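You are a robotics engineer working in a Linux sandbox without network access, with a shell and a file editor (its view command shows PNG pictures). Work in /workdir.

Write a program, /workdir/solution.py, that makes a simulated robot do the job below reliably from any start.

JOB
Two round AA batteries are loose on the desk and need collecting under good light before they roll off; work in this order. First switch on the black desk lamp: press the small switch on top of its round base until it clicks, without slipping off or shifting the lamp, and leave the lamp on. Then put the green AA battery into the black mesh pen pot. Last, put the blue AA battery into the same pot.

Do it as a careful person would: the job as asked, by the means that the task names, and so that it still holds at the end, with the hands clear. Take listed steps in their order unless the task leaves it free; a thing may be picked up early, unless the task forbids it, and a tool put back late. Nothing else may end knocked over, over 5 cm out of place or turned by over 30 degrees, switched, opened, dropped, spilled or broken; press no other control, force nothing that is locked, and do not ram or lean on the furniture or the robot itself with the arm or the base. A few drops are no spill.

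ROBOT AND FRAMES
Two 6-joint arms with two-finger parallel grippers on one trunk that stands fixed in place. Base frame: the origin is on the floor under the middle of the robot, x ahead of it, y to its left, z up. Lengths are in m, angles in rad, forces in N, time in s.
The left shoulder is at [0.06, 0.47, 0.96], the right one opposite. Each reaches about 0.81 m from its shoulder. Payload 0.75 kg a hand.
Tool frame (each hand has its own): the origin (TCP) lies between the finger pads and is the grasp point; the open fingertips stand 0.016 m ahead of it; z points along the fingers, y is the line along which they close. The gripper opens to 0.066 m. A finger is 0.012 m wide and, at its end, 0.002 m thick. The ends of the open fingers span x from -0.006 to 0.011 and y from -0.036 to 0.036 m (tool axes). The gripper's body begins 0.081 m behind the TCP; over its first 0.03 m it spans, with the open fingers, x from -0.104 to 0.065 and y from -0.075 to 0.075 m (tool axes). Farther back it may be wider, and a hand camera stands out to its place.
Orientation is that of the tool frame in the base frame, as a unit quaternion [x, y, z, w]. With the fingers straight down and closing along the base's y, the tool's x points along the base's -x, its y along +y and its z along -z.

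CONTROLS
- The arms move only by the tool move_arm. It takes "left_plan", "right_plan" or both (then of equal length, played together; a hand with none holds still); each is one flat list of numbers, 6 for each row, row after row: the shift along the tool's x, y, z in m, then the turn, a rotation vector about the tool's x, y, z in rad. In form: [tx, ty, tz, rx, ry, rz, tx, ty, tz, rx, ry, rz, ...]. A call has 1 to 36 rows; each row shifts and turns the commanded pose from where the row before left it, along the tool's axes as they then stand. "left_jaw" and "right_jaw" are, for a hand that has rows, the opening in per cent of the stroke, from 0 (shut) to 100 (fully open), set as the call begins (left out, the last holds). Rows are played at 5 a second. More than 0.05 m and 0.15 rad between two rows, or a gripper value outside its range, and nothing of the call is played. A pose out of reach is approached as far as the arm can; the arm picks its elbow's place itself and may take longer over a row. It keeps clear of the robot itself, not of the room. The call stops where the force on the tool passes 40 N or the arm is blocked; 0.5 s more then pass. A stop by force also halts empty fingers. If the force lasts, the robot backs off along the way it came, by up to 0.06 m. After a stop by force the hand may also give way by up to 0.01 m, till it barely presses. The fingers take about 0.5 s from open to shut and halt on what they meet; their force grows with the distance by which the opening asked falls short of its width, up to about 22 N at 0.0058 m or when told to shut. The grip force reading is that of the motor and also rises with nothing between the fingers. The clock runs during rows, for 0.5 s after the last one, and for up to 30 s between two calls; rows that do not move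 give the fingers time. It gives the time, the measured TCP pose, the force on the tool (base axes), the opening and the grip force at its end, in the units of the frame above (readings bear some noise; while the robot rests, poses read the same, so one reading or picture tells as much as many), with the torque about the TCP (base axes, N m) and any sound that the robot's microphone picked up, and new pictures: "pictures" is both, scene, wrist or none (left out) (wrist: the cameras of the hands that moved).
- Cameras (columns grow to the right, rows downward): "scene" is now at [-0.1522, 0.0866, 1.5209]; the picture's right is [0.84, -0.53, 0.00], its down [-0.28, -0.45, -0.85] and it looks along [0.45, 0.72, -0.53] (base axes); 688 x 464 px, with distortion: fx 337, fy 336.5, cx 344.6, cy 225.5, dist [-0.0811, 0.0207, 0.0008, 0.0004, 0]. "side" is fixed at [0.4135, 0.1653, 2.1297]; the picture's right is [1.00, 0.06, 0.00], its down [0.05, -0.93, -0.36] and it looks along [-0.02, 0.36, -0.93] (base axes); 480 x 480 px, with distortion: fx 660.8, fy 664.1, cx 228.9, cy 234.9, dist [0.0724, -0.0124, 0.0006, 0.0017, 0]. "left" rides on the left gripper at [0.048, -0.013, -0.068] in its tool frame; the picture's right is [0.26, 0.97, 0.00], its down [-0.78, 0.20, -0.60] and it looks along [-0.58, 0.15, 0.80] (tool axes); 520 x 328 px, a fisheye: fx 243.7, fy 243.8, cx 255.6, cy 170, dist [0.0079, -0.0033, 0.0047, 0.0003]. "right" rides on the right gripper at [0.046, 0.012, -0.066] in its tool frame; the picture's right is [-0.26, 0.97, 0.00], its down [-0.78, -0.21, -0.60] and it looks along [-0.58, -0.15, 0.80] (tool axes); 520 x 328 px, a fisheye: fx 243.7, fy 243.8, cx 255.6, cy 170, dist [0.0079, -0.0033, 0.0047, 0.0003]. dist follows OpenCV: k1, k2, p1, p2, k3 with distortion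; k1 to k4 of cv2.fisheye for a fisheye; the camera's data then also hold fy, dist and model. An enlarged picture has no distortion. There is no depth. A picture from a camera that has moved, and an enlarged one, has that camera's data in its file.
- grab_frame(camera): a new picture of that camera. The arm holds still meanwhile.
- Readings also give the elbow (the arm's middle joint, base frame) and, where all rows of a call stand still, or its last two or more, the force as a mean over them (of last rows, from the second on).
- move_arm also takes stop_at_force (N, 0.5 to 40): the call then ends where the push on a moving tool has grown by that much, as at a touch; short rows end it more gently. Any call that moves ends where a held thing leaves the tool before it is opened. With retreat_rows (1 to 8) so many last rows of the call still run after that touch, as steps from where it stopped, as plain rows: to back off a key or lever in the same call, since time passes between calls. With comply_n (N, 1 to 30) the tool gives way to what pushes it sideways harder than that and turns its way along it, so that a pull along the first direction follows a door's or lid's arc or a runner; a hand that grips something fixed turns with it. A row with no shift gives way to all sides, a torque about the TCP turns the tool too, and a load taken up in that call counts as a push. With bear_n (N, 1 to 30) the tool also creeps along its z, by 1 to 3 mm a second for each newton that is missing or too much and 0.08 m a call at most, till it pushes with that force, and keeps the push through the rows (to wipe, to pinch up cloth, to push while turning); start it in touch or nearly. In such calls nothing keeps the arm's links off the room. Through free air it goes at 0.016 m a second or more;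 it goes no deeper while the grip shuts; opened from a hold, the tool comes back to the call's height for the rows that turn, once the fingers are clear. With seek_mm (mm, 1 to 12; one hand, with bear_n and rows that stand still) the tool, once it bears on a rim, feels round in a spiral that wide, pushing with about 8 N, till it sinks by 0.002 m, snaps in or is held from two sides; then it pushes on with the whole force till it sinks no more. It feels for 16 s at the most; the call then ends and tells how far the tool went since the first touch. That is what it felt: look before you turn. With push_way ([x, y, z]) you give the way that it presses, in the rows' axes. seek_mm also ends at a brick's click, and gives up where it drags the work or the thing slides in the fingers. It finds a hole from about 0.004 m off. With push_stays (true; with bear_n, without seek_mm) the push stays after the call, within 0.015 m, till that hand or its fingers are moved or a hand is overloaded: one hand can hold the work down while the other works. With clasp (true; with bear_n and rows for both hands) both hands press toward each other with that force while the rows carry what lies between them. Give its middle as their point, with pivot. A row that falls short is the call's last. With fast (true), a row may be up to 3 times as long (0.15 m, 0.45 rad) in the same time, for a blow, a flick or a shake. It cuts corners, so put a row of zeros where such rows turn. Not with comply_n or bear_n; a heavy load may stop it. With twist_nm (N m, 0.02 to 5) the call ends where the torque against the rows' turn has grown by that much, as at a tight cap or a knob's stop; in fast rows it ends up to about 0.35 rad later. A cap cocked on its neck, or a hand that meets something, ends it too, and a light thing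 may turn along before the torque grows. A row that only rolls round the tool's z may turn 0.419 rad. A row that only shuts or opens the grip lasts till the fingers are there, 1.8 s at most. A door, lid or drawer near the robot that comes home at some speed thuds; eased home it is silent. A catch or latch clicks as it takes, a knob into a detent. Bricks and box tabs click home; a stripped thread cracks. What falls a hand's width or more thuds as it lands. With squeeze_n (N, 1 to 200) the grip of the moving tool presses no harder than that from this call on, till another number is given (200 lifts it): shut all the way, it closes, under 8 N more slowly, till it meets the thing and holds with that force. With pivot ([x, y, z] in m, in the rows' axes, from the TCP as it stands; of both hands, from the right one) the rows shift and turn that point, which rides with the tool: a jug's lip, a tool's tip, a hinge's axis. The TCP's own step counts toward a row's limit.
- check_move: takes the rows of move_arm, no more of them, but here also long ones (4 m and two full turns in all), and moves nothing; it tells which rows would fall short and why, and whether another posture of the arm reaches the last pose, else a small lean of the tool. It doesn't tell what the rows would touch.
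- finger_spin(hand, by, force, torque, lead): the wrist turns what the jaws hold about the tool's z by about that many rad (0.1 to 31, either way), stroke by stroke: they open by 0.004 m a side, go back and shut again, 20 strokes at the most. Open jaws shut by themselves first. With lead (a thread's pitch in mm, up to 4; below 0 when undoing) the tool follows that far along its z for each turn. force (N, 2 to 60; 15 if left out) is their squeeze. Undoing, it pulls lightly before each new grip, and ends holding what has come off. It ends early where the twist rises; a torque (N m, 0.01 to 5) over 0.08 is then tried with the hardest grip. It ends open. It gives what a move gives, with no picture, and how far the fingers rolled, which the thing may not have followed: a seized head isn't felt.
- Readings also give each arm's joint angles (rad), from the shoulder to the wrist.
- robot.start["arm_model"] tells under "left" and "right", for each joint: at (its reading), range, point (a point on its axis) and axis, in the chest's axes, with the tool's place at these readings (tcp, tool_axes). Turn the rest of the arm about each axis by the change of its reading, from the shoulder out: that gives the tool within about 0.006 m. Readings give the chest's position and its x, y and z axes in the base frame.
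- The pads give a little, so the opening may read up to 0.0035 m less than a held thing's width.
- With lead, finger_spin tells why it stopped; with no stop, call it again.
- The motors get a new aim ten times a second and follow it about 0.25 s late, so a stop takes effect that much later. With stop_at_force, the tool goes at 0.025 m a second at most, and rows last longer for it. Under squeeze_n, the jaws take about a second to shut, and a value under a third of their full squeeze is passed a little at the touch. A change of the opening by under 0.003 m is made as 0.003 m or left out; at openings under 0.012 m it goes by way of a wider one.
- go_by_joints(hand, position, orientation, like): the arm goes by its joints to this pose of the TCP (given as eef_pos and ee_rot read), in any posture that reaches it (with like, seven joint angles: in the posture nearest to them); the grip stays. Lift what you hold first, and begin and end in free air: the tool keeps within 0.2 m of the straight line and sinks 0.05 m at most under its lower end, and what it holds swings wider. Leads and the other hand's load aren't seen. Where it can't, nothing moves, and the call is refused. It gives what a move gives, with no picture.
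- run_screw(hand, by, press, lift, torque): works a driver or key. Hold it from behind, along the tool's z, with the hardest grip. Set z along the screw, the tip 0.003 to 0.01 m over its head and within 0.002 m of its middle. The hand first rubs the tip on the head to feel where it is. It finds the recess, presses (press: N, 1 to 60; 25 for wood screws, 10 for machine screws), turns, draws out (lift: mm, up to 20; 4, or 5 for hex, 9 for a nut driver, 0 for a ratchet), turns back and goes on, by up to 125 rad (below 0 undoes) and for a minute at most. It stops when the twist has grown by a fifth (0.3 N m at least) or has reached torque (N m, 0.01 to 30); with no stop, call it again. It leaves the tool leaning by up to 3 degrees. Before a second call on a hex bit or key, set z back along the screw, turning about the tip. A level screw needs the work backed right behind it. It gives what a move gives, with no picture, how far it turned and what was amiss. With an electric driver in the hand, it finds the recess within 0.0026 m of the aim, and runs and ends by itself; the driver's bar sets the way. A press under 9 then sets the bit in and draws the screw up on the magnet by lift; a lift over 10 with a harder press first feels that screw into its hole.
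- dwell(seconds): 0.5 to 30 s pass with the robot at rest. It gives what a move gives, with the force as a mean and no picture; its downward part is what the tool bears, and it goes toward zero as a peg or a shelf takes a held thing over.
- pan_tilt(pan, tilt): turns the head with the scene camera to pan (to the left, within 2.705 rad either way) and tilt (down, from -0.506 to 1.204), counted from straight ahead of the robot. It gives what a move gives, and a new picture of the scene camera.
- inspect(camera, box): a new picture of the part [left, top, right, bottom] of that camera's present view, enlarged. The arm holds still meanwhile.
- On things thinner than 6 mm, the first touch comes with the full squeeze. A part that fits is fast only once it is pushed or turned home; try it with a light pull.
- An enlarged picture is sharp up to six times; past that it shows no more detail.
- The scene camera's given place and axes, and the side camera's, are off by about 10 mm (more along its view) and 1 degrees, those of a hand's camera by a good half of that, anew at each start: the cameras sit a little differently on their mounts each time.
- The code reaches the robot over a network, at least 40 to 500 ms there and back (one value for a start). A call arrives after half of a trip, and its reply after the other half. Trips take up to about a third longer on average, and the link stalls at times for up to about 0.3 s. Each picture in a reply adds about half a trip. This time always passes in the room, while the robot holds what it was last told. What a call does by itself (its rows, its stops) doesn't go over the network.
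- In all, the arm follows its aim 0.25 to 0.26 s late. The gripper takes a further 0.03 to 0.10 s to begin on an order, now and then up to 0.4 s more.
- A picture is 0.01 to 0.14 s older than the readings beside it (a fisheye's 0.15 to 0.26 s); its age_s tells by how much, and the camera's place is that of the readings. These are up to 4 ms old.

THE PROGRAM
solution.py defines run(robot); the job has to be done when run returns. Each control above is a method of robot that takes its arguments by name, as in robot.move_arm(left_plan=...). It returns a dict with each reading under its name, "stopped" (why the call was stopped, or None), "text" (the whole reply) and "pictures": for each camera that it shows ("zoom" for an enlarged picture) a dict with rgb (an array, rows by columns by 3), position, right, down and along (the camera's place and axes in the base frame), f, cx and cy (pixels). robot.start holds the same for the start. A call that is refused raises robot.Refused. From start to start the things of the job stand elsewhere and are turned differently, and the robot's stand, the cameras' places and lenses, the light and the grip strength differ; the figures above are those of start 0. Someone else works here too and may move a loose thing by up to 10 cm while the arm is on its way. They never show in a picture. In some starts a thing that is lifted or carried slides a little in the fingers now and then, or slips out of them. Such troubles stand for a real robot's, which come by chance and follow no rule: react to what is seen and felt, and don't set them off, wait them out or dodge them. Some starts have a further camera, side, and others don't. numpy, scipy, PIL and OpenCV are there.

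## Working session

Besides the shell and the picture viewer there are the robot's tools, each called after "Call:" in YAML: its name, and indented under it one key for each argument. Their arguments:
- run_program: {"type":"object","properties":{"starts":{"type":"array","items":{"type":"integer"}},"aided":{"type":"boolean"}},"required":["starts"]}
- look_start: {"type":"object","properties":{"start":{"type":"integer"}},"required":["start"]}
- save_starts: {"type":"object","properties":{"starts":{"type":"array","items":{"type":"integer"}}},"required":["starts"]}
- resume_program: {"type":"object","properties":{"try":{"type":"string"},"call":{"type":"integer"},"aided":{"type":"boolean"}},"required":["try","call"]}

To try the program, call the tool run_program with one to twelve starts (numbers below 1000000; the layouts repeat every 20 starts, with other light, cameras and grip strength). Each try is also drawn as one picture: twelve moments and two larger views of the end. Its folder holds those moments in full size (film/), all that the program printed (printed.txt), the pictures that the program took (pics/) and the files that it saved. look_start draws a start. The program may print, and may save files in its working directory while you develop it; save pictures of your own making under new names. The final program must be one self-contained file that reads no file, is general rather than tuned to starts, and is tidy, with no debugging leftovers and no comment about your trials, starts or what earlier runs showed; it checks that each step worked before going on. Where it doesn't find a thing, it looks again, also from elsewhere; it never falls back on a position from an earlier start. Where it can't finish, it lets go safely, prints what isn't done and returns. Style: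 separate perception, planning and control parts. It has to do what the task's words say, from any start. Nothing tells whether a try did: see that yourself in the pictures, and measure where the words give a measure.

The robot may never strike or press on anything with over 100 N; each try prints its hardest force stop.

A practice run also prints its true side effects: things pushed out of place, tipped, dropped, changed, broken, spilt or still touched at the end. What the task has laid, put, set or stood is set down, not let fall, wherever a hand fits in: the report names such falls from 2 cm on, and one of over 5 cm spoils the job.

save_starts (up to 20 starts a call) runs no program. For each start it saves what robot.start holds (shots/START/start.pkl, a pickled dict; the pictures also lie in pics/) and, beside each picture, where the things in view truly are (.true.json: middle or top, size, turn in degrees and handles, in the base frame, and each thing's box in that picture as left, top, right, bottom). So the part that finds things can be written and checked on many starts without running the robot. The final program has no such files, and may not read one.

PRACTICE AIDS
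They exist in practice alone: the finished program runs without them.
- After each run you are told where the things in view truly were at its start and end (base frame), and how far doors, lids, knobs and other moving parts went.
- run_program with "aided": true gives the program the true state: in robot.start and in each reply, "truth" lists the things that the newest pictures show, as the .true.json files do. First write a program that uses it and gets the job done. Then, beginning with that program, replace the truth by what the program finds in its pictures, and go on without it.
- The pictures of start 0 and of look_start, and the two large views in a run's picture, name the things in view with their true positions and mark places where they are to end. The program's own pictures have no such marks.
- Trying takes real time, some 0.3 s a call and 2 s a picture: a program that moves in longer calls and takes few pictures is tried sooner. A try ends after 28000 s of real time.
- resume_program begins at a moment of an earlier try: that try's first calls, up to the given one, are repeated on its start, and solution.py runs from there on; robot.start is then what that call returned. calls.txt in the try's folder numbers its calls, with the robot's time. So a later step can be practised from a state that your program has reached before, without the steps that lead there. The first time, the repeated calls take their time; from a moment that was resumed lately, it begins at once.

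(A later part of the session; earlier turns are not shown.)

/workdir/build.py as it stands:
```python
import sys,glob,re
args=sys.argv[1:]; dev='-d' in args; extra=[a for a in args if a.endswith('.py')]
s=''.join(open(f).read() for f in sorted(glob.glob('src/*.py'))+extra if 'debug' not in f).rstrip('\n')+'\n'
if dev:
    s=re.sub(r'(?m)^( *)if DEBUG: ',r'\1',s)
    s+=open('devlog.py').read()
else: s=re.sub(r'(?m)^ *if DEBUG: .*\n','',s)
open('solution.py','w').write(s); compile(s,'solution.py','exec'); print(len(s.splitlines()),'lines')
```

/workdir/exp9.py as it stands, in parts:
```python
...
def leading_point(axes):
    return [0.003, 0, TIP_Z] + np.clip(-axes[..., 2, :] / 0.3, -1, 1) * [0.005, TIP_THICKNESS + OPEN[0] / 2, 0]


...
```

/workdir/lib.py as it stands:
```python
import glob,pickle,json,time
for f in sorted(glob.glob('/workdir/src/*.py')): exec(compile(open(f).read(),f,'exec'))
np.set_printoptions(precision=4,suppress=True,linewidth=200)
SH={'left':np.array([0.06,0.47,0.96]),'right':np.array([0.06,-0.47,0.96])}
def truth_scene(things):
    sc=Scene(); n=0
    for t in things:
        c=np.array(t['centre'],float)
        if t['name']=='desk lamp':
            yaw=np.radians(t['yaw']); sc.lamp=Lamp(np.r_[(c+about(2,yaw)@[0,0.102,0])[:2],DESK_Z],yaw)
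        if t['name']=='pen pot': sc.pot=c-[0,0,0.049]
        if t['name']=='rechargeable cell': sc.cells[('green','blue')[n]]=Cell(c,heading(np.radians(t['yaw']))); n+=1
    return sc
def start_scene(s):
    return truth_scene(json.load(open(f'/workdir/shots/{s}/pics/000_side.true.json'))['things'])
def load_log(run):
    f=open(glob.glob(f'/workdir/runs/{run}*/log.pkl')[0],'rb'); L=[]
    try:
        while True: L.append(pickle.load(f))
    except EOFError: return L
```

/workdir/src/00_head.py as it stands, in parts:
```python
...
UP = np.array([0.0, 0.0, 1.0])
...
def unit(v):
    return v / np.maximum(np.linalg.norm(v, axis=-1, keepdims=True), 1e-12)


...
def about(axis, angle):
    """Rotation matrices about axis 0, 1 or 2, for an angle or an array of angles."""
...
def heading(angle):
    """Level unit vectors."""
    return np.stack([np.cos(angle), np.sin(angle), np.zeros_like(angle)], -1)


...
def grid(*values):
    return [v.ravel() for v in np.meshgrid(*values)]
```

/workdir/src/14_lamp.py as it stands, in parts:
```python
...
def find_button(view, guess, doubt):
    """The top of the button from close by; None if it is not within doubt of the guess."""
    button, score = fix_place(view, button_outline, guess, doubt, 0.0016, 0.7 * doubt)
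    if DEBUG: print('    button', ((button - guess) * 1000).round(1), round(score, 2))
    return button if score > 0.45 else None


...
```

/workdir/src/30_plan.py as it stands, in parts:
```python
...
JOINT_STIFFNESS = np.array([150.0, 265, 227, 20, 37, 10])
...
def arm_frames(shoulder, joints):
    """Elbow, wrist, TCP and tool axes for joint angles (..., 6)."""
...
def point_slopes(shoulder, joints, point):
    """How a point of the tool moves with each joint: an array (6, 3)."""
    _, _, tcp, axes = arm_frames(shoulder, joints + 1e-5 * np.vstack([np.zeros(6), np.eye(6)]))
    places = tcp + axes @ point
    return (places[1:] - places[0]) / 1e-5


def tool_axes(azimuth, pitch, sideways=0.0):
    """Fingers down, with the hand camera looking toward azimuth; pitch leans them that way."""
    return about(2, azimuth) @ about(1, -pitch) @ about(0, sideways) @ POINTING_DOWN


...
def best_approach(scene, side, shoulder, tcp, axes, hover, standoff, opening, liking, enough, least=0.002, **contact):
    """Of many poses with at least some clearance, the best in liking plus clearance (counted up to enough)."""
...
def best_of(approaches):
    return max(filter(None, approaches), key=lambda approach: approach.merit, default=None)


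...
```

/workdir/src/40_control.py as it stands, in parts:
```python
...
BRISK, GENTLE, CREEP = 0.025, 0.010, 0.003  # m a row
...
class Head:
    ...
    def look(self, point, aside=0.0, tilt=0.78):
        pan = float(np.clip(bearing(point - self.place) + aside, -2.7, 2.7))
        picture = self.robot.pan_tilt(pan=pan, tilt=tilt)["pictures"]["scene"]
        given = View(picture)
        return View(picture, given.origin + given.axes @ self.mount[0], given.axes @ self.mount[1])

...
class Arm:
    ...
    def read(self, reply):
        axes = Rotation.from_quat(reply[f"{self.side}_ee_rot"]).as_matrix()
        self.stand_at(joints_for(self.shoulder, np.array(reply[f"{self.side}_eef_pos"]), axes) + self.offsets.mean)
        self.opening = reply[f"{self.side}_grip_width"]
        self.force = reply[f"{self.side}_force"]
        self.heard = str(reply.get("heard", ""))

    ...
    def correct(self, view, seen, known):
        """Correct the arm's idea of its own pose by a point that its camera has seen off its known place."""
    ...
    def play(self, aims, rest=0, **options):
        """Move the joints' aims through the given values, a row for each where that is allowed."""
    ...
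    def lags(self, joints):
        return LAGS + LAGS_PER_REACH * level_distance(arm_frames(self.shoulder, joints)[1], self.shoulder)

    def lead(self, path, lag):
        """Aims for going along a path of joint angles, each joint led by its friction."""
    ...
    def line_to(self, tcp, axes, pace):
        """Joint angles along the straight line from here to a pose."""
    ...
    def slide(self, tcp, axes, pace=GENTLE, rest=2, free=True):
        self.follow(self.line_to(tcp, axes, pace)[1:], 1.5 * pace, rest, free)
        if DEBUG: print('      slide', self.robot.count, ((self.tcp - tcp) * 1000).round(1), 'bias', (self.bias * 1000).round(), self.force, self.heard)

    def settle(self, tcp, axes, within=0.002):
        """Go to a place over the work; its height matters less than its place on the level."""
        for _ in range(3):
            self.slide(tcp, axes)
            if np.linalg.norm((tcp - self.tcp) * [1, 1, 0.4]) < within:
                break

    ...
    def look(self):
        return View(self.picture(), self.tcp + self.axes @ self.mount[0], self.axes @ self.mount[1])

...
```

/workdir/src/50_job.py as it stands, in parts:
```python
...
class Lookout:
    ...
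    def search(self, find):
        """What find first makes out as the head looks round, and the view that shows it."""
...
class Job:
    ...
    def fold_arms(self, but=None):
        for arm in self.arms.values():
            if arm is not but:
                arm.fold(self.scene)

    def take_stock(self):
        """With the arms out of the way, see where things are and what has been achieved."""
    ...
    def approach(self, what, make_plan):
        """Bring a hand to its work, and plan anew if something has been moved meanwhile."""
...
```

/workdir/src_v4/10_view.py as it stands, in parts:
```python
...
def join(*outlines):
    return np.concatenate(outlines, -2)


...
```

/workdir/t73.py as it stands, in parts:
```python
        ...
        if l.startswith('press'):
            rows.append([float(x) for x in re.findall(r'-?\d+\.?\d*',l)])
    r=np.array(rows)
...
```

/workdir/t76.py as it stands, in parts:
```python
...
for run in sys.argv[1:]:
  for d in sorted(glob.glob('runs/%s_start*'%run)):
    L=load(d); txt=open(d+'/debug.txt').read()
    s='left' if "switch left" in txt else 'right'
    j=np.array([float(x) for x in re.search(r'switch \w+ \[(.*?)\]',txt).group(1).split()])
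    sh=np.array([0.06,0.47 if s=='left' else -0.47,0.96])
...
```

```bash
cd /workdir && cat > exp17.py <<'EOF'


COUNT = 72


def plan2(scene, shoulders, rolls):
    azimuth, lean, roll = map(np.radians, grid(np.arange(0, 360, 2.5), np.arange(35, 51, 2.5), rolls))
    axes = tool_axes(azimuth, lean) @ about(2, roll)
    tcp = scene.lamp.button - np.einsum("nij,nj->ni", axes, leading_point(axes))
    hover, standoff = 0.027 * UP - 0.008 * axes[..., 0], 0.06 * UP - 0.075 * heading(azimuth)
    liking = -0.01 * (lean + np.abs(roll))
    return best_of(best_approach(scene, side, shoulder, tcp, axes, hover, standoff, 0.0, liking, 0.035,
                                 touch=("desk", "foot")) for side, shoulder in shoulders.items())


def trial(robot, job, rolls):
    job.take_stock()
    random = np.random.default_rng(3)
    arm, plan = job.approach("the lamp's switch", lambda: plan2(job.scene, job.shoulders, rolls))
    button = job.scene.lamp.button
    point = leading_point(plan.axes)
    out, forces = [], []
    def truth():
        return np.array([t['centre'] for t in robot.last_truth if t['name'] == 'desk lamp switch'][0])
    def tip():
        return (arm.tcp + arm.axes @ point - button) * 1000
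    for doubt, step in ((0.04, plan.hover), (0.015, 0.013 * UP), (0.007, 0.011 * UP)):
        view = arm.look()
        seen = find_button(view, button, doubt)
        if seen is not None:
            arm.correct(view, seen, button)
        arm.settle(plan.tcp + step, plan.axes, within=0.004)
    was = truth()
    for i in range(COUNT + 1):
        try:
            if i % 6 == 0 and i:
                arm.look()
                shift = (truth() - was) * [1, 1, 0]
                out.append("|%d " % round(1000 * np.linalg.norm(shift)))
                was, button, plan.tcp = truth(), button + shift, plan.tcp + shift
                arm.settle(plan.tcp + 0.011 * UP, plan.axes, within=0.003)
            if i == COUNT:
                break
            tcp = plan.tcp - 0.001 * UP + random.uniform(-0.001, 0.001, 3)
            path = arm.line_to(tcp, plan.axes, CREEP)
            down = arm.lead(path, arm.aim - arm.joints)
            newton = point_slopes(arm.shoulder, path[-1], point) @ -UP / JOINT_STIFFNESS
            outer = newton * [0, 0, 1, 1, 1, 1]
            inner = newton - outer
            arm.play(down)
            force = 0
            while "click" not in arm.heard and force < 10:
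                force += 1
                arm.play([down[-1] + force * newton], 1)
            low, lowf = tip(), arm.force
            eased = path[-1] + arm.bias + np.where(newton < 0, *arm.lags(path[-1]))
            arm.play([eased - 7 * inner - f * outer for f in (0, 1, 2, 3)])
            up, again = tip(), "click" in arm.heard
            n = 0
            while tip()[2] < 2 and n < 6:
                n += 1
                arm.play([arm.aim - 2 * outer], 1)
            print("press", abs(rolls[0]), force, 'low', low.round(1), lowf, 'up', up.round(1), n, tip().round(1), arm.force)
            out.append("C" if again else str(n) if n else "m" if force >= 10 else ".")
            forces.append([force, low[2], up[2]])
            arm.settle(plan.tcp + 0.011 * UP, plan.axes, within=0.003)
        except Trouble as t:
            out.append("S")
            arm.slide(plan.tcp + 0.012 * UP, plan.axes)
    print("Done", np.degrees(np.arcsin(plan.axes[2])).round(), "".join(out), np.mean(forces, 0).round(1))


def run(robot):
    job = Job(robot)
    for rolls in ([-70, 70], [-110, 110]):
        trial(robot, job, rolls)
    job.fold_arms()
    job.lookout.head.look(job.lookout.middle)
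EOF
python3 build.py -d exp17.py
```

```text
1714 lines
```

Call:
run_program:
  starts: [121,127,101,126]
  aided: true

```text
start 121: the program ran to its end; ended at 1515 s after 1070 calls; force stops 2, the hardest at 40 N; side effects: none; picture: runs/051_start121/film.png
truly, at the start (base frame, m): desk lamp switch middle [0.517, -0.177, 0.782], slid to -0.0 (shut 0.0, open 0.002); rechargeable cell middle [0.32, 0.079, 0.767], turned 99.0 degrees; pen pot middle [0.493, 0.063, 0.809], turned -119.0 degrees; rechargeable cell middle [0.386, 0.014, 0.767], turned -48.0 degrees; desk lamp middle [0.47, -0.249, 0.988], turned 0.0 degrees; notebook middle [0.61, 0.24, 0.766], turned -2.0 degrees
truly, at the end (base frame, m): desk lamp switch middle [0.528, -0.177, 0.782], slid to -0.0 (shut 0.0, open 0.002); rechargeable cell middle [0.32, 0.079, 0.767], turned 99.0 degrees; pen pot middle [0.493, 0.063, 0.809], turned -119.0 degrees; rechargeable cell middle [0.386, 0.014, 0.767], turned -48.0 degrees
truly, parts that move: desk lamp switch slides from 0 (shut) to 2 (open) mm: -0 at the start, -0 to 2 on the way, -0 at the end; menu key slides from 0 (shut) to 4 (open) mm: -0 at the start, -0 to -0 on the way, -0 at the end; down key slides from 0 (shut) to 4 (open) mm: -0 at the start, -0 to -0 on the way, -0 at the end; space key slides from 0 (shut) to 4 (open) mm: -0 at the start, -0 to -0 on the way, -0 at the end; slash key slides from 0 (shut) to 4 (open) mm: -0 at the start, -0 to -0 on the way, -0 at the end; right shift key slides from 0 (shut) to 4 (open) mm: -0 at the start, -0 to -0 on the way, -0 at the end; dot key slides from 0 (shut) to 4 (open) mm: -0 at the start, -0 to -0 on the way, -0 at the end; comma key slides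 from 0 (shut) to 4 (open) mm: -0 at the start, -0 to -0 on the way, -0 at the end
Done [-15. -46. -40.] ...3..|3 ......|0 ......|0 .....S|4 ......|0 ......|0 2.....|4 .S...3|1 ......|0 ......|0 ......|0 ....3.|3  [ 3.7 -2.2 10.1]
Done [ 15. -46. -40.] ......|0 ......|0 ......|0 ......|0 ......|0 ......|0 ......|0 ......|0 ......|0 ......|0 ......|0 ......|0  [ 3.3 -1.1 10.9]

start 127: the program ran to its end; ended at 1251 s after 963 calls; force stops 2, the hardest at 40 N; side effects: none; picture: runs/051_start127/film.png
truly, at the start (base frame, m): desk lamp switch middle [0.467, -0.177, 0.782], slid to -0.0 (shut 0.0, open 0.002); rechargeable cell middle [0.404, 0.139, 0.767], turned -90.0 degrees; pen pot middle [0.493, 0.059, 0.809], turned -6.0 degrees; rechargeable cell middle [0.357, 0.078, 0.767], turned 176.0 degrees; desk lamp middle [0.42, -0.249, 0.988], turned 0.0 degrees; notebook middle [0.56, 0.24, 0.766], turned -2.0 degrees
truly, at the end (base frame, m): desk lamp switch middle [0.48, -0.169, 0.782], slid to -0.0 (shut 0.0, open 0.002); rechargeable cell middle [0.404, 0.139, 0.767], turned -90.0 degrees; pen pot middle [0.493, 0.059, 0.809], turned -6.0 degrees; rechargeable cell middle [0.357, 0.078, 0.767], turned 176.0 degrees
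truly, parts that move: desk lamp switch slides from 0 (shut) to 2 (open) mm: -0 at the start, -0 to 2 on the way, -0 at the end; right control key slides from 0 (shut) to 4 (open) mm: -0 at the start, -0 to -0 on the way, -0 at the end; fn key slides from 0 (shut) to 4 (open) mm: -0 at the start, -0 to -0 on the way, -0 at the end; left key slides from 0 (shut) to 4 (open) mm: -0 at the start, -0 to -0 on the way, -0 at the end; menu key slides from 0 (shut) to 4 (open) mm: -0 at the start, -0 to -0 on the way, -0 at the end; down key slides from 0 (shut) to 4 (open) mm: -0 at the start, -0 to -0 on the way, -0 at the end; right key slides from 0 (shut) to 4 (open) mm: -0 at the start, -0 to -0 on the way, -0 at the end; space key slides from 0 (shut) to 4 (open) mm: -0 at the start, -0 to -0 on the way, -0 at the end
Done [-15.  46. -40.] ......|0 ......|0 ......|0 ....2.|2 ......|0 ...1..|2 ......|0 ....S.|2 ......|0 ......|0 ......|0 ......|0  [ 2.9 -2.9  9.1]
Done [ 15. -46. -40.] ......|0 ......|0 ......|0 ..3.3.|6 ......|0 ......|0 ......|0 ...S3.|2 ......|0 ..42..|6 ......|0 ......|0  [ 2.6 -2.7  8.5]

start 101: the program ran to its end; ended at 1537 s after 1128 calls; force stops 1, the hardest at 40 N; side effects: none; picture: runs/051_start101/film.png
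truly, at the start (base frame, m): desk lamp switch middle [0.517, -0.177, 0.782], slid to -0.0 (shut 0.0, open 0.002); rechargeable cell middle [0.32, 0.079, 0.767], turned 99.0 degrees; pen pot middle [0.493, 0.063, 0.809], turned -119.0 degrees; rechargeable cell middle [0.386, 0.014, 0.767], turned -48.0 degrees; desk lamp middle [0.47, -0.249, 0.988], turned 0.0 degrees; notebook middle [0.61, 0.24, 0.766], turned -2.0 degrees
truly, at the end (base frame, m): desk lamp switch middle [0.517, -0.18, 0.782], slid to -0.0 (shut 0.0, open 0.002); rechargeable cell middle [0.32, 0.079, 0.767], turned 99.0 degrees; pen pot middle [0.493, 0.063, 0.809], turned -119.0 degrees; rechargeable cell middle [0.386, 0.014, 0.767], turned -48.0 degrees
truly, parts that move: desk lamp switch slides from 0 (shut) to 2 (open) mm: -0 at the start, -0 to 2 on the way, -0 at the end; right control key slides from 0 (shut) to 4 (open) mm: -0 at the start, -0 to -0 on the way, -0 at the end; fn key slides from 0 (shut) to 4 (open) mm: -0 at the start, -0 to -0 on the way, -0 at the end; left key slides from 0 (shut) to 4 (open) mm: -0 at the start, -0 to -0 on the way, -0 at the end; menu key slides from 0 (shut) to 4 (open) mm: -0 at the start, -0 to -0 on the way, -0 at the end; down key slides from 0 (shut) to 4 (open) mm: -0 at the start, -0 to -0 on the way, -0 at the end; right key slides from 0 (shut) to 4 (open) mm: -0 at the start, -0 to -0 on the way, -0 at the end; space key slides from 0 (shut) to 4 (open) mm: -0 at the start, -0 to -0 on the way, -0 at the end
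Done [-15. -46. -40.] .3..S.|3 ......|0 ......|0 ......|0 ......|0 ......|0 ......|0 ......|0 ......|0 ......|0 ......|0 ......|0  [ 3.9 -1.8 11.3]
Done [ 15. -46. -40.] ......|0 ......|0 ......|0 ......|0 ......|0 ......|0 ......|0 ......|0 ......|0 ......|0 ......|0 ......|0  [ 4.1 -1.8 10.5]

start 126: the program ran to its end; ended at 1575 s after 1138 calls; force stops 1, the hardest at 40 N; side effects: none; picture: runs/051_start126/film.png
truly, at the start (base frame, m): desk lamp switch middle [0.468, -0.129, 0.782], slid to -0.0 (shut 0.0, open 0.002); rechargeable cell middle [0.298, 0.061, 0.767], turned 146.0 degrees; pen pot middle [0.527, 0.088, 0.809], turned -156.0 degrees; rechargeable cell middle [0.27, -0.075, 0.767], turned 54.0 degrees; desk lamp middle [0.425, -0.203, 0.988], turned 2.0 degrees
truly, at the end (base frame, m): desk lamp switch middle [0.471, -0.143, 0.782], slid to -0.0 (shut 0.0, open 0.002); rechargeable cell middle [0.298, 0.061, 0.767], turned 146.0 degrees; pen pot middle [0.527, 0.088, 0.809], turned -156.0 degrees; rechargeable cell middle [0.27, -0.075, 0.767], turned 54.0 degrees
truly, parts that move: desk lamp switch slides from 0 (shut) to 2 (open) mm: -0 at the start, -0 to 2 on the way, -0 at the end; fn key slides from 0 (shut) to 4 (open) mm: -0 at the start, -0 to -0 on the way, -0 at the end; right control key slides from 0 (shut) to 4 (open) mm: -0 at the start, -0 to -0 on the way, -0 at the end; menu key slides from 0 (shut) to 4 (open) mm: -0 at the start, -0 to -0 on the way, -0 at the end; left key slides from 0 (shut) to 4 (open) mm: -0 at the start, -0 to -0 on the way, -0 at the end; down key slides from 0 (shut) to 4 (open) mm: -0 at the start, -0 to -0 on the way, -0 at the end; right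 key slides from 0 (shut) to 4 (open) mm: -0 at the start, -0 to -0 on the way, -0 at the end; space key slides from 0 (shut) to 4 (open) mm: -0 at the start, -0 to -0 on the way, -0 at the end
Done [-15. -46. -40.] ......|0 ......|0 ......|0 ......|0 ......|0 ......|0 ......|0 ....2.|2 ......|0 ......|0 ....1.|0 ......|0  [ 3.9 -1.5 10.2]
Done [ 15. -46. -40.] ......|0 ......|0 ......|0 .2....|0 ......|0 ......|0 ....1.|4 21.22.|6 1.....|4 ......|0 ..Sm..|5 3.11m.|9  [ 3.9 -0.7  9.5]
```

```bash
cd /workdir && python3 - <<'EOF'
s=open('exp17.py').read()
s=s.replace("COUNT = 72","COUNT = 160").replace("random.uniform(-0.001, 0.001, 3)\n","np.r_[random.uniform(-0.005, 0.005, 2), 0]\n            arm.settle(tcp + 0.011 * UP, plan.axes, within=0.003)\n")
s=s.replace("""            forces.append([force, low[2], up[2]])
            arm.settle(plan.tcp + 0.011 * UP, plan.axes, within=0.003)
""","""            forces.append([force, low[2], up[2]])
            arm.slide(tcp + 0.011 * UP, plan.axes)
            if n or force >= 10:
                arm.look()
                shift = (truth() - was) * [1, 1, 0]
                was, button, plan.tcp = truth(), button + shift, plan.tcp + shift
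""")
s=s.replace("""            out.append("S")
            arm.slide(plan.tcp + 0.012 * UP, plan.axes)
""","""            out.append("S")
            print("stop", ((tcp - plan.tcp) * 1000).round(1), tip().round(1))
            arm.slide(plan.tcp + 0.012 * UP, plan.axes)
            arm.look()
            shift = (truth() - was) * [1, 1, 0]
            was, button, plan.tcp = truth(), button + shift, plan.tcp + shift
""")
s=s.replace("i % 6 == 0","i % 20 == 0").replace("force < 10","force < 8").replace("force >= 10","force >= 8").replace("for rolls in ([-70, 70], [-110, 110]):","for rolls in ([-70, 70],):")
open('exp18.py','w').write(s)
EOF
python3 build.py -d exp18.py
```

```text
1723 lines
```

Call:
run_program:
  starts: [121,127,69,126]
  aided: true

```text
start 121: the program ran to its end; ended at 1976 s after 1408 calls; force stops 1, the hardest at 40 N; side effects: none; picture: runs/052_start121/film.png
truly, at the start (base frame, m): desk lamp switch middle [0.517, -0.177, 0.782], slid to -0.0 (shut 0.0, open 0.002); rechargeable cell middle [0.32, 0.079, 0.767], turned 99.0 degrees; pen pot middle [0.493, 0.063, 0.809], turned -119.0 degrees; rechargeable cell middle [0.386, 0.014, 0.767], turned -48.0 degrees; desk lamp middle [0.47, -0.249, 0.988], turned 0.0 degrees; notebook middle [0.61, 0.24, 0.766], turned -2.0 degrees
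truly, at the end (base frame, m): desk lamp switch middle [0.529, -0.179, 0.782], slid to -0.0 (shut 0.0, open 0.002); rechargeable cell middle [0.32, 0.079, 0.767], turned 99.0 degrees; pen pot middle [0.493, 0.063, 0.809], turned -119.0 degrees; rechargeable cell middle [0.386, 0.014, 0.767], turned -48.0 degrees
truly, parts that move: desk lamp switch slides from 0 (shut) to 2 (open) mm: -0 at the start, -0 to 2 on the way, -0 at the end; menu key slides from 0 (shut) to 4 (open) mm: -0 at the start, -0 to -0 on the way, -0 at the end; down key slides from 0 (shut) to 4 (open) mm: -0 at the start, -0 to -0 on the way, -0 at the end; space key slides from 0 (shut) to 4 (open) mm: -0 at the start, -0 to -0 on the way, -0 at the end; slash key slides from 0 (shut) to 4 (open) mm: -0 at the start, -0 to -0 on the way, -0 at the end; right shift key slides from 0 (shut) to 4 (open) mm: -0 at the start, -0 to -0 on the way, -0 at the end; dot key slides from 0 (shut) to 4 (open) mm: -0 at the start, -0 to -0 on the way, -0 at the end; comma key slides from 0 (shut) to 4 (open) mm: -0 at the start, -0 to -0 on the way, -0 at the end
Done [-15. -46. -40.] ....................|0 .S......34..4....m..|1 m................m..|0 ...........m........|0 ...m.........m......|0 .......m.....4......|0 ....................|0 .m....m.............|0  [ 4.2 -2.8 10.1]

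start 127: the program ran to its end; ended at 1538 s after 1185 calls; force stops 0; side effects: none; picture: runs/052_start127/film.png
truly, at the start (base frame, m): desk lamp switch middle [0.467, -0.177, 0.782], slid to -0.0 (shut 0.0, open 0.002); rechargeable cell middle [0.404, 0.139, 0.767], turned -90.0 degrees; pen pot middle [0.493, 0.059, 0.809], turned -6.0 degrees; rechargeable cell middle [0.357, 0.078, 0.767], turned 176.0 degrees; desk lamp middle [0.42, -0.249, 0.988], turned 0.0 degrees; notebook middle [0.56, 0.24, 0.766], turned -2.0 degrees
truly, at the end (base frame, m): desk lamp switch middle [0.475, -0.179, 0.782], slid to -0.0 (shut 0.0, open 0.002); rechargeable cell middle [0.404, 0.139, 0.767], turned -90.0 degrees; pen pot middle [0.493, 0.059, 0.809], turned -6.0 degrees; rechargeable cell middle [0.357, 0.078, 0.767], turned 176.0 degrees
truly, parts that move: desk lamp switch slides from 0 (shut) to 2 (open) mm: -0 at the start, -0 to 2 on the way, -0 at the end; right control key slides from 0 (shut) to 4 (open) mm: -0 at the start, -0 to -0 on the way, -0 at the end; fn key slides from 0 (shut) to 4 (open) mm: -0 at the start, -0 to -0 on the way, -0 at the end; left key slides from 0 (shut) to 4 (open) mm: -0 at the start, -0 to -0 on the way, -0 at the end; menu key slides from 0 (shut) to 4 (open) mm: -0 at the start, -0 to -0 on the way, -0 at the end; down key slides from 0 (shut) to 4 (open) mm: -0 at the start, -0 to -0 on the way, -0 at the end; right key slides from 0 (shut) to 4 (open) mm: -0 at the start, -0 to -0 on the way, -0 at the end; space key slides from 0 (shut) to 4 (open) mm: -0 at the start, -0 to -0 on the way, -0 at the end
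Done [-15. -46. -40.] ....................|0 ..............44..m.|0 m...................|0 ....................|1 ...m................|0 .......m............|0 ........m...........|0 ......m.............|0  [ 2.9 -2.7  9.4]

start 69: the program ran to its end; ended at 1475 s after 1033 calls; force stops 0; side effects: none; picture: runs/052_start69/film.png
truly, at the start (base frame, m): desk lamp switch middle [0.467, -0.227, 0.782], slid to -0.0 (shut 0.0, open 0.002); rechargeable cell middle [0.258, -0.002, 0.767], turned 153.0 degrees; pen pot middle [0.488, 0.041, 0.809], turned -140.0 degrees; rechargeable cell middle [0.326, 0.043, 0.767], turned -148.0 degrees; desk lamp middle [0.42, -0.299, 0.988], turned 0.0 degrees; notebook middle [0.56, 0.19, 0.766], turned -2.0 degrees; sponge middle [0.55, 0.34, 0.776]; water bowl middle [0.66, 0.003, 0.786], turned -90.0 degrees
truly, at the end (base frame, m): desk lamp switch middle [0.469, -0.224, 0.782], slid to -0.0 (shut 0.0, open 0.002); rechargeable cell middle [0.258, -0.002, 0.767], turned 153.0 degrees; pen pot middle [0.488, 0.041, 0.809], turned -140.0 degrees; rechargeable cell middle [0.326, 0.043, 0.767], turned -148.0 degrees
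truly, parts that move: desk lamp switch slides from 0 (shut) to 2 (open) mm: -0 at the start, -0 to 2 on the way, -0 at the end; fn key slides from 0 (shut) to 4 (open) mm: -0 at the start, -0 to -0 on the way, -0 at the end; right control key slides from 0 (shut) to 4 (open) mm: -0 at the start, -0 to -0 on the way, -0 at the end; menu key slides from 0 (shut) to 4 (open) mm: -0 at the start, -0 to -0 on the way, -0 at the end; left key slides from 0 (shut) to 4 (open) mm: -0 at the start, -0 to -0 on the way, -0 at the end; down key slides from 0 (shut) to 4 (open) mm: -0 at the start, -0 to -0 on the way, -0 at the end; right key slides from 0 (shut) to 4 (open) mm: -0 at the start, -0 to -0 on the way, -0 at the end; space key slides from 0 (shut) to 4 (open) mm: -0 at the start, -0 to -0 on the way, -0 at the end
Done [-15.  46. -40.] ..1.................|0 ....................|0 ....................|0 ....................|1 ....................|1 ...................3|1 ....................|0 ....................|0  [ 2.  -1.7  9. ]

start 126: the program ran to its end; ended at 1872 s after 1339 calls; force stops 0; side effects: none; picture: runs/052_start126/film.png
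truly, at the start (base frame, m): desk lamp switch middle [0.468, -0.129, 0.782], slid to -0.0 (shut 0.0, open 0.002); rechargeable cell middle [0.298, 0.061, 0.767], turned 146.0 degrees; pen pot middle [0.527, 0.088, 0.809], turned -156.0 degrees; rechargeable cell middle [0.27, -0.075, 0.767], turned 54.0 degrees; desk lamp middle [0.425, -0.203, 0.988], turned 2.0 degrees
truly, at the end (base frame, m): desk lamp switch middle [0.483, -0.122, 0.782], slid to -0.0 (shut 0.0, open 0.002); rechargeable cell middle [0.298, 0.061, 0.767], turned 146.0 degrees; pen pot middle [0.527, 0.088, 0.809], turned -156.0 degrees; rechargeable cell middle [0.27, -0.075, 0.767], turned 54.0 degrees
truly, parts that move: desk lamp switch slides from 0 (shut) to 2 (open) mm: -0 at the start, -0 to 2 on the way, -0 at the end; fn key slides from 0 (shut) to 4 (open) mm: -0 at the start, -0 to -0 on the way, -0 at the end; right control key slides from 0 (shut) to 4 (open) mm: -0 at the start, -0 to -0 on the way, -0 at the end; menu key slides from 0 (shut) to 4 (open) mm: -0 at the start, -0 to -0 on the way, -0 at the end; left key slides from 0 (shut) to 4 (open) mm: -0 at the start, -0 to -0 on the way, -0 at the end; down key slides from 0 (shut) to 4 (open) mm: -0 at the start, -0 to -0 on the way, -0 at the end; right key slides from 0 (shut) to 4 (open) mm: -0 at the start, -0 to -0 on the way, -0 at the end; space key slides from 0 (shut) to 4 (open) mm: -0 at the start, -0 to -0 on the way, -0 at the end
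Done [-15. -46. -40.] 2............1......|0 .2....2.............|6 ....................|0 ....................|0 ...m3...2...3.......|0 ...................2|0 .1..................|0 .................1..|0  [ 3.8 -1.6  9.3]
```

```bash
cd /workdir && cat > t78.py <<'EOF'
import re,sys,numpy as np,glob,cv2
from lib import *
W=400; ims=[]
for d in sorted(glob.glob('runs/%s_start*'%sys.argv[1])):
    txt=open(d+'/debug.txt').read()
    j=np.array([float(x) for x in re.search(r'switch \w+ \[(.*?)\]',txt).group(1).split()])
    ax=arm_frames(SH['right'],j)[3]; f=unit(ax[:,2]*[1,1,0]); s=np.cross(UP,f); s=s*np.sign(s@ax[:,0])
    im=np.full((W,W,3),255,np.uint8); P=lambda p:(int(W/2+20*(p@s)),int(W/2-20*(p@f)))
    cv2.circle(im,(W//2,W//2),154,(200,200,200),1)
    for l in txt.splitlines():
        r=np.array([float(x) for x in re.findall(r'-?\d+\.?\d*',l)])
        if l.startswith('press'):
            col=(0,0,255) if r[11]>0 else (255,0,0) if r[1]>=8 else (0,160,0)
            cv2.circle(im,P(r[2:5]),6 if r[11]>0 else 3,col,-1)
        if l.startswith('stop'): cv2.circle(im,P(r[:3]),7,(255,0,255),-1)
    cv2.putText(im,d[9:]+' up=forward right=tool+x',(5,15),0,0.45,(0,0,0)); ims.append(im)
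cv2.imwrite('t.png',np.vstack([np.hstack(ims[:2]),np.hstack(ims[2:4])]))
EOF
python3 t78.py 052
```

```text
(no output)
```

View /workdir/t.png

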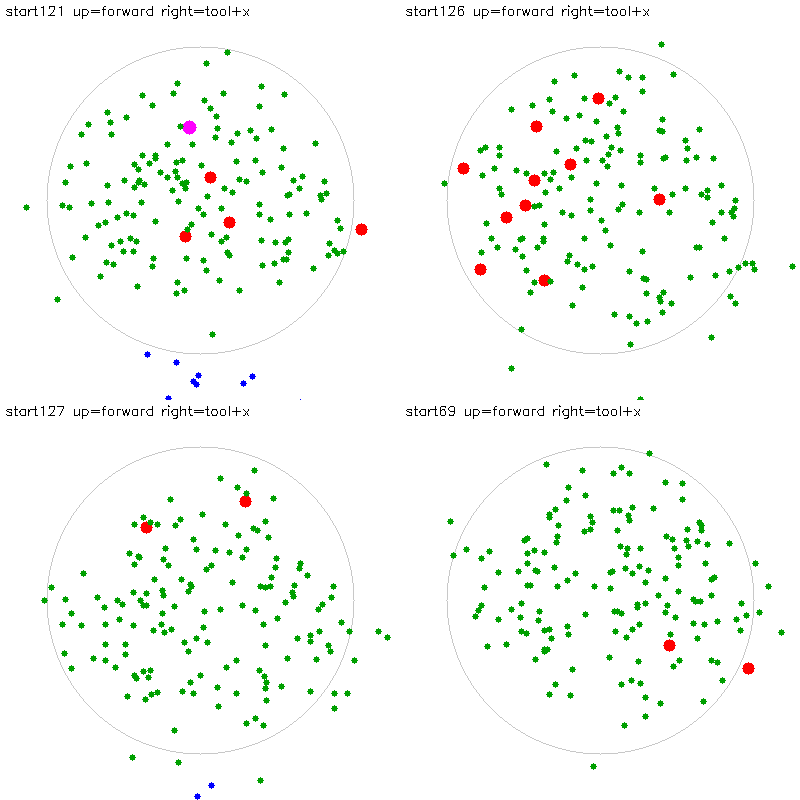

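```bash
cd /workdir && python3 - <<'EOF'
s=open('exp18.py').read()
s=s.replace("np.r_[random.uniform(-0.005, 0.005, 2), 0]","random.uniform(0.003, 0.015) * unit(plan.axes[:, 2] * [1, 1, 0]) + random.uniform(-0.004, 0.004) * unit(np.cross(UP, plan.axes[:, 2]))")
open('exp19.py','w').write(s)
EOF
python3 build.py -d exp19.py; sed -i 's/int(W\/2-20\*(p@f))/int(W*0.8-20*(p@f))/; s/(W\/\/2,W\/\/2),154/(W\/\/2,int(W*0.8)),154/' t78.py
```

```text
1723 lines
```

Call:
run_program:
  starts: [121,127,101,126]
  aided: true

```text
start 121: the program ran to its end; ended at 1868 s after 1311 calls; force stops 5, the hardest at 40 N; side effects: none; picture: runs/053_start121/film.png
truly, at the start (base frame, m): desk lamp switch middle [0.517, -0.177, 0.782], slid to -0.0 (shut 0.0, open 0.002); rechargeable cell middle [0.32, 0.079, 0.767], turned 99.0 degrees; pen pot middle [0.493, 0.063, 0.809], turned -119.0 degrees; rechargeable cell middle [0.386, 0.014, 0.767], turned -48.0 degrees; desk lamp middle [0.47, -0.249, 0.988], turned 0.0 degrees; notebook middle [0.61, 0.24, 0.766], turned -2.0 degrees
truly, at the end (base frame, m): desk lamp switch middle [0.497, -0.2, 0.782], slid to -0.0 (shut 0.0, open 0.002); rechargeable cell middle [0.32, 0.079, 0.767], turned 99.0 degrees; pen pot middle [0.493, 0.063, 0.809], turned -119.0 degrees; rechargeable cell middle [0.386, 0.014, 0.767], turned -48.0 degrees
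truly, parts that move: desk lamp switch slides from 0 (shut) to 2 (open) mm: -0 at the start, -0 to 2 on the way, -0 at the end; menu key slides from 0 (shut) to 4 (open) mm: -0 at the start, -0 to -0 on the way, -0 at the end; down key slides from 0 (shut) to 4 (open) mm: -0 at the start, -0 to -0 on the way, -0 at the end; space key slides from 0 (shut) to 4 (open) mm: -0 at the start, -0 to -0 on the way, -0 at the end; slash key slides from 0 (shut) to 4 (open) mm: -0 at the start, -0 to -0 on the way, -0 at the end; right shift key slides from 0 (shut) to 4 (open) mm: -0 at the start, -0 to -0 on the way, -0 at the end; dot key slides from 0 (shut) to 4 (open) mm: -0 at the start, -0 to -0 on the way, -0 at the end; comma key slides from 0 (shut) to 4 (open) mm: -0 at the start, -0 to -0 on the way, -0 at the end
Done [-15. -46. -40.] ....................|1 ....................|1 ...........S..3.....|0 ...S................|0 ....................|0 S............S......|0 ................S...|0 ....................|0  [ 3.7 -2.6  9.7]

start 127: the program ran to its end; ended at 1541 s after 1183 calls; force stops 0; side effects: none; picture: runs/053_start127/film.png
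truly, at the start (base frame, m): desk lamp switch middle [0.467, -0.177, 0.782], slid to -0.0 (shut 0.0, open 0.002); rechargeable cell middle [0.404, 0.139, 0.767], turned -90.0 degrees; pen pot middle [0.493, 0.059, 0.809], turned -6.0 degrees; rechargeable cell middle [0.357, 0.078, 0.767], turned 176.0 degrees; desk lamp middle [0.42, -0.249, 0.988], turned 0.0 degrees; notebook middle [0.56, 0.24, 0.766], turned -2.0 degrees
truly, at the end (base frame, m): desk lamp switch middle [0.466, -0.179, 0.782], slid to -0.0 (shut 0.0, open 0.002); rechargeable cell middle [0.404, 0.139, 0.767], turned -90.0 degrees; pen pot middle [0.493, 0.059, 0.809], turned -6.0 degrees; rechargeable cell middle [0.357, 0.078, 0.767], turned 176.0 degrees
truly, parts that move: desk lamp switch slides from 0 (shut) to 2 (open) mm: -0 at the start, -0 to 2 on the way, -0 at the end; right control key slides from 0 (shut) to 4 (open) mm: -0 at the start, -0 to -0 on the way, -0 at the end; fn key slides from 0 (shut) to 4 (open) mm: -0 at the start, -0 to -0 on the way, -0 at the end; left key slides from 0 (shut) to 4 (open) mm: -0 at the start, -0 to -0 on the way, -0 at the end; menu key slides from 0 (shut) to 4 (open) mm: -0 at the start, -0 to -0 on the way, -0 at the end; down key slides from 0 (shut) to 4 (open) mm: -0 at the start, -0 to -0 on the way, -0 at the end; right key slides from 0 (shut) to 4 (open) mm: -0 at the start, -0 to -0 on the way, -0 at the end; space key slides from 0 (shut) to 4 (open) mm: -0 at the start, -0 to -0 on the way, -0 at the end
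Done [-15. -46. -40.] ....................|0 ....................|0 ....................|1 ....................|0 ....................|0 ....................|0 ....................|1 ....................|0  [ 3.  -2.7  9.3]

start 101: the program ran to its end; ended at 1959 s after 1438 calls; force stops 0; side effects: none; picture: runs/053_start101/film.png
truly, at the start (base frame, m): desk lamp switch middle [0.517, -0.177, 0.782], slid to -0.0 (shut 0.0, open 0.002); rechargeable cell middle [0.32, 0.079, 0.767], turned 99.0 degrees; pen pot middle [0.493, 0.063, 0.809], turned -119.0 degrees; rechargeable cell middle [0.386, 0.014, 0.767], turned -48.0 degrees; desk lamp middle [0.47, -0.249, 0.988], turned 0.0 degrees; notebook middle [0.61, 0.24, 0.766], turned -2.0 degrees
truly, at the end (base frame, m): desk lamp switch middle [0.527, -0.172, 0.782], slid to -0.0 (shut 0.0, open 0.002); rechargeable cell middle [0.32, 0.079, 0.767], turned 99.0 degrees; pen pot middle [0.493, 0.063, 0.809], turned -119.0 degrees; rechargeable cell middle [0.386, 0.014, 0.767], turned -48.0 degrees
truly, parts that move: desk lamp switch slides from 0 (shut) to 2 (open) mm: -0 at the start, -0 to 2 on the way, -0 at the end; right control key slides from 0 (shut) to 4 (open) mm: -0 at the start, -0 to -0 on the way, -0 at the end; fn key slides from 0 (shut) to 4 (open) mm: -0 at the start, -0 to -0 on the way, -0 at the end; left key slides from 0 (shut) to 4 (open) mm: -0 at the start, -0 to -0 on the way, -0 at the end; menu key slides from 0 (shut) to 4 (open) mm: -0 at the start, -0 to -0 on the way, -0 at the end; down key slides from 0 (shut) to 4 (open) mm: -0 at the start, -0 to -0 on the way, -0 at the end; right key slides from 0 (shut) to 4 (open) mm: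 -0 at the start, -0 to -0 on the way, -0 at the end; space key slides from 0 (shut) to 4 (open) mm: -0 at the start, -0 to -0 on the way, -0 at the end
Done [-15. -46. -40.] ..............3.....|0 ....................|0 ..........33........|3 ....................|2 ....................|0 ....................|0 .............mmm....|0 ....................|0  [ 4.4 -3.6 10.2]

start 126: the program ran to its end; ended at 1986 s after 1430 calls; force stops 1, the hardest at 40 N; side effects: none; picture: runs/053_start126/film.png
truly, at the start (base frame, m): desk lamp switch middle [0.468, -0.129, 0.782], slid to -0.0 (shut 0.0, open 0.002); rechargeable cell middle [0.298, 0.061, 0.767], turned 146.0 degrees; pen pot middle [0.527, 0.088, 0.809], turned -156.0 degrees; rechargeable cell middle [0.27, -0.075, 0.767], turned 54.0 degrees; desk lamp middle [0.425, -0.203, 0.988], turned 2.0 degrees
truly, at the end (base frame, m): desk lamp switch middle [0.485, -0.119, 0.782], slid to -0.0 (shut 0.0, open 0.002); rechargeable cell middle [0.298, 0.061, 0.767], turned 146.0 degrees; pen pot middle [0.527, 0.088, 0.809], turned -156.0 degrees; rechargeable cell middle [0.27, -0.075, 0.767], turned 54.0 degrees
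truly, parts that move: desk lamp switch slides from 0 (shut) to 2 (open) mm: -0 at the start, -0 to 2 on the way, -0 at the end; fn key slides from 0 (shut) to 4 (open) mm: -0 at the start, -0 to -0 on the way, -0 at the end; right control key slides from 0 (shut) to 4 (open) mm: -0 at the start, -0 to -0 on the way, -0 at the end; menu key slides from 0 (shut) to 4 (open) mm: -0 at the start, -0 to -0 on the way, -0 at the end; left key slides from 0 (shut) to 4 (open) mm: -0 at the start, -0 to -0 on the way, -0 at the end; down key slides from 0 (shut) to 4 (open) mm: -0 at the start, -0 to -0 on the way, -0 at the end; right key slides from 0 (shut) to 4 (open) mm: -0 at the start, -0 to -0 on the way, -0 at the end; space key slides from 0 (shut) to 4 (open) mm: -0 at the start, -0 to -0 on the way, -0 at the end
Done [-15. -46. -40.] ....................|1 ..2...m.............|1 ....................|1 ....................|0 ...............2m...|4 ...................1|0 ....................|1 1.......S...........|0  [ 4.4 -2.4  9.6]
```

```bash
cd /workdir && python3 t78.py 053
```

```text
(no output)
```

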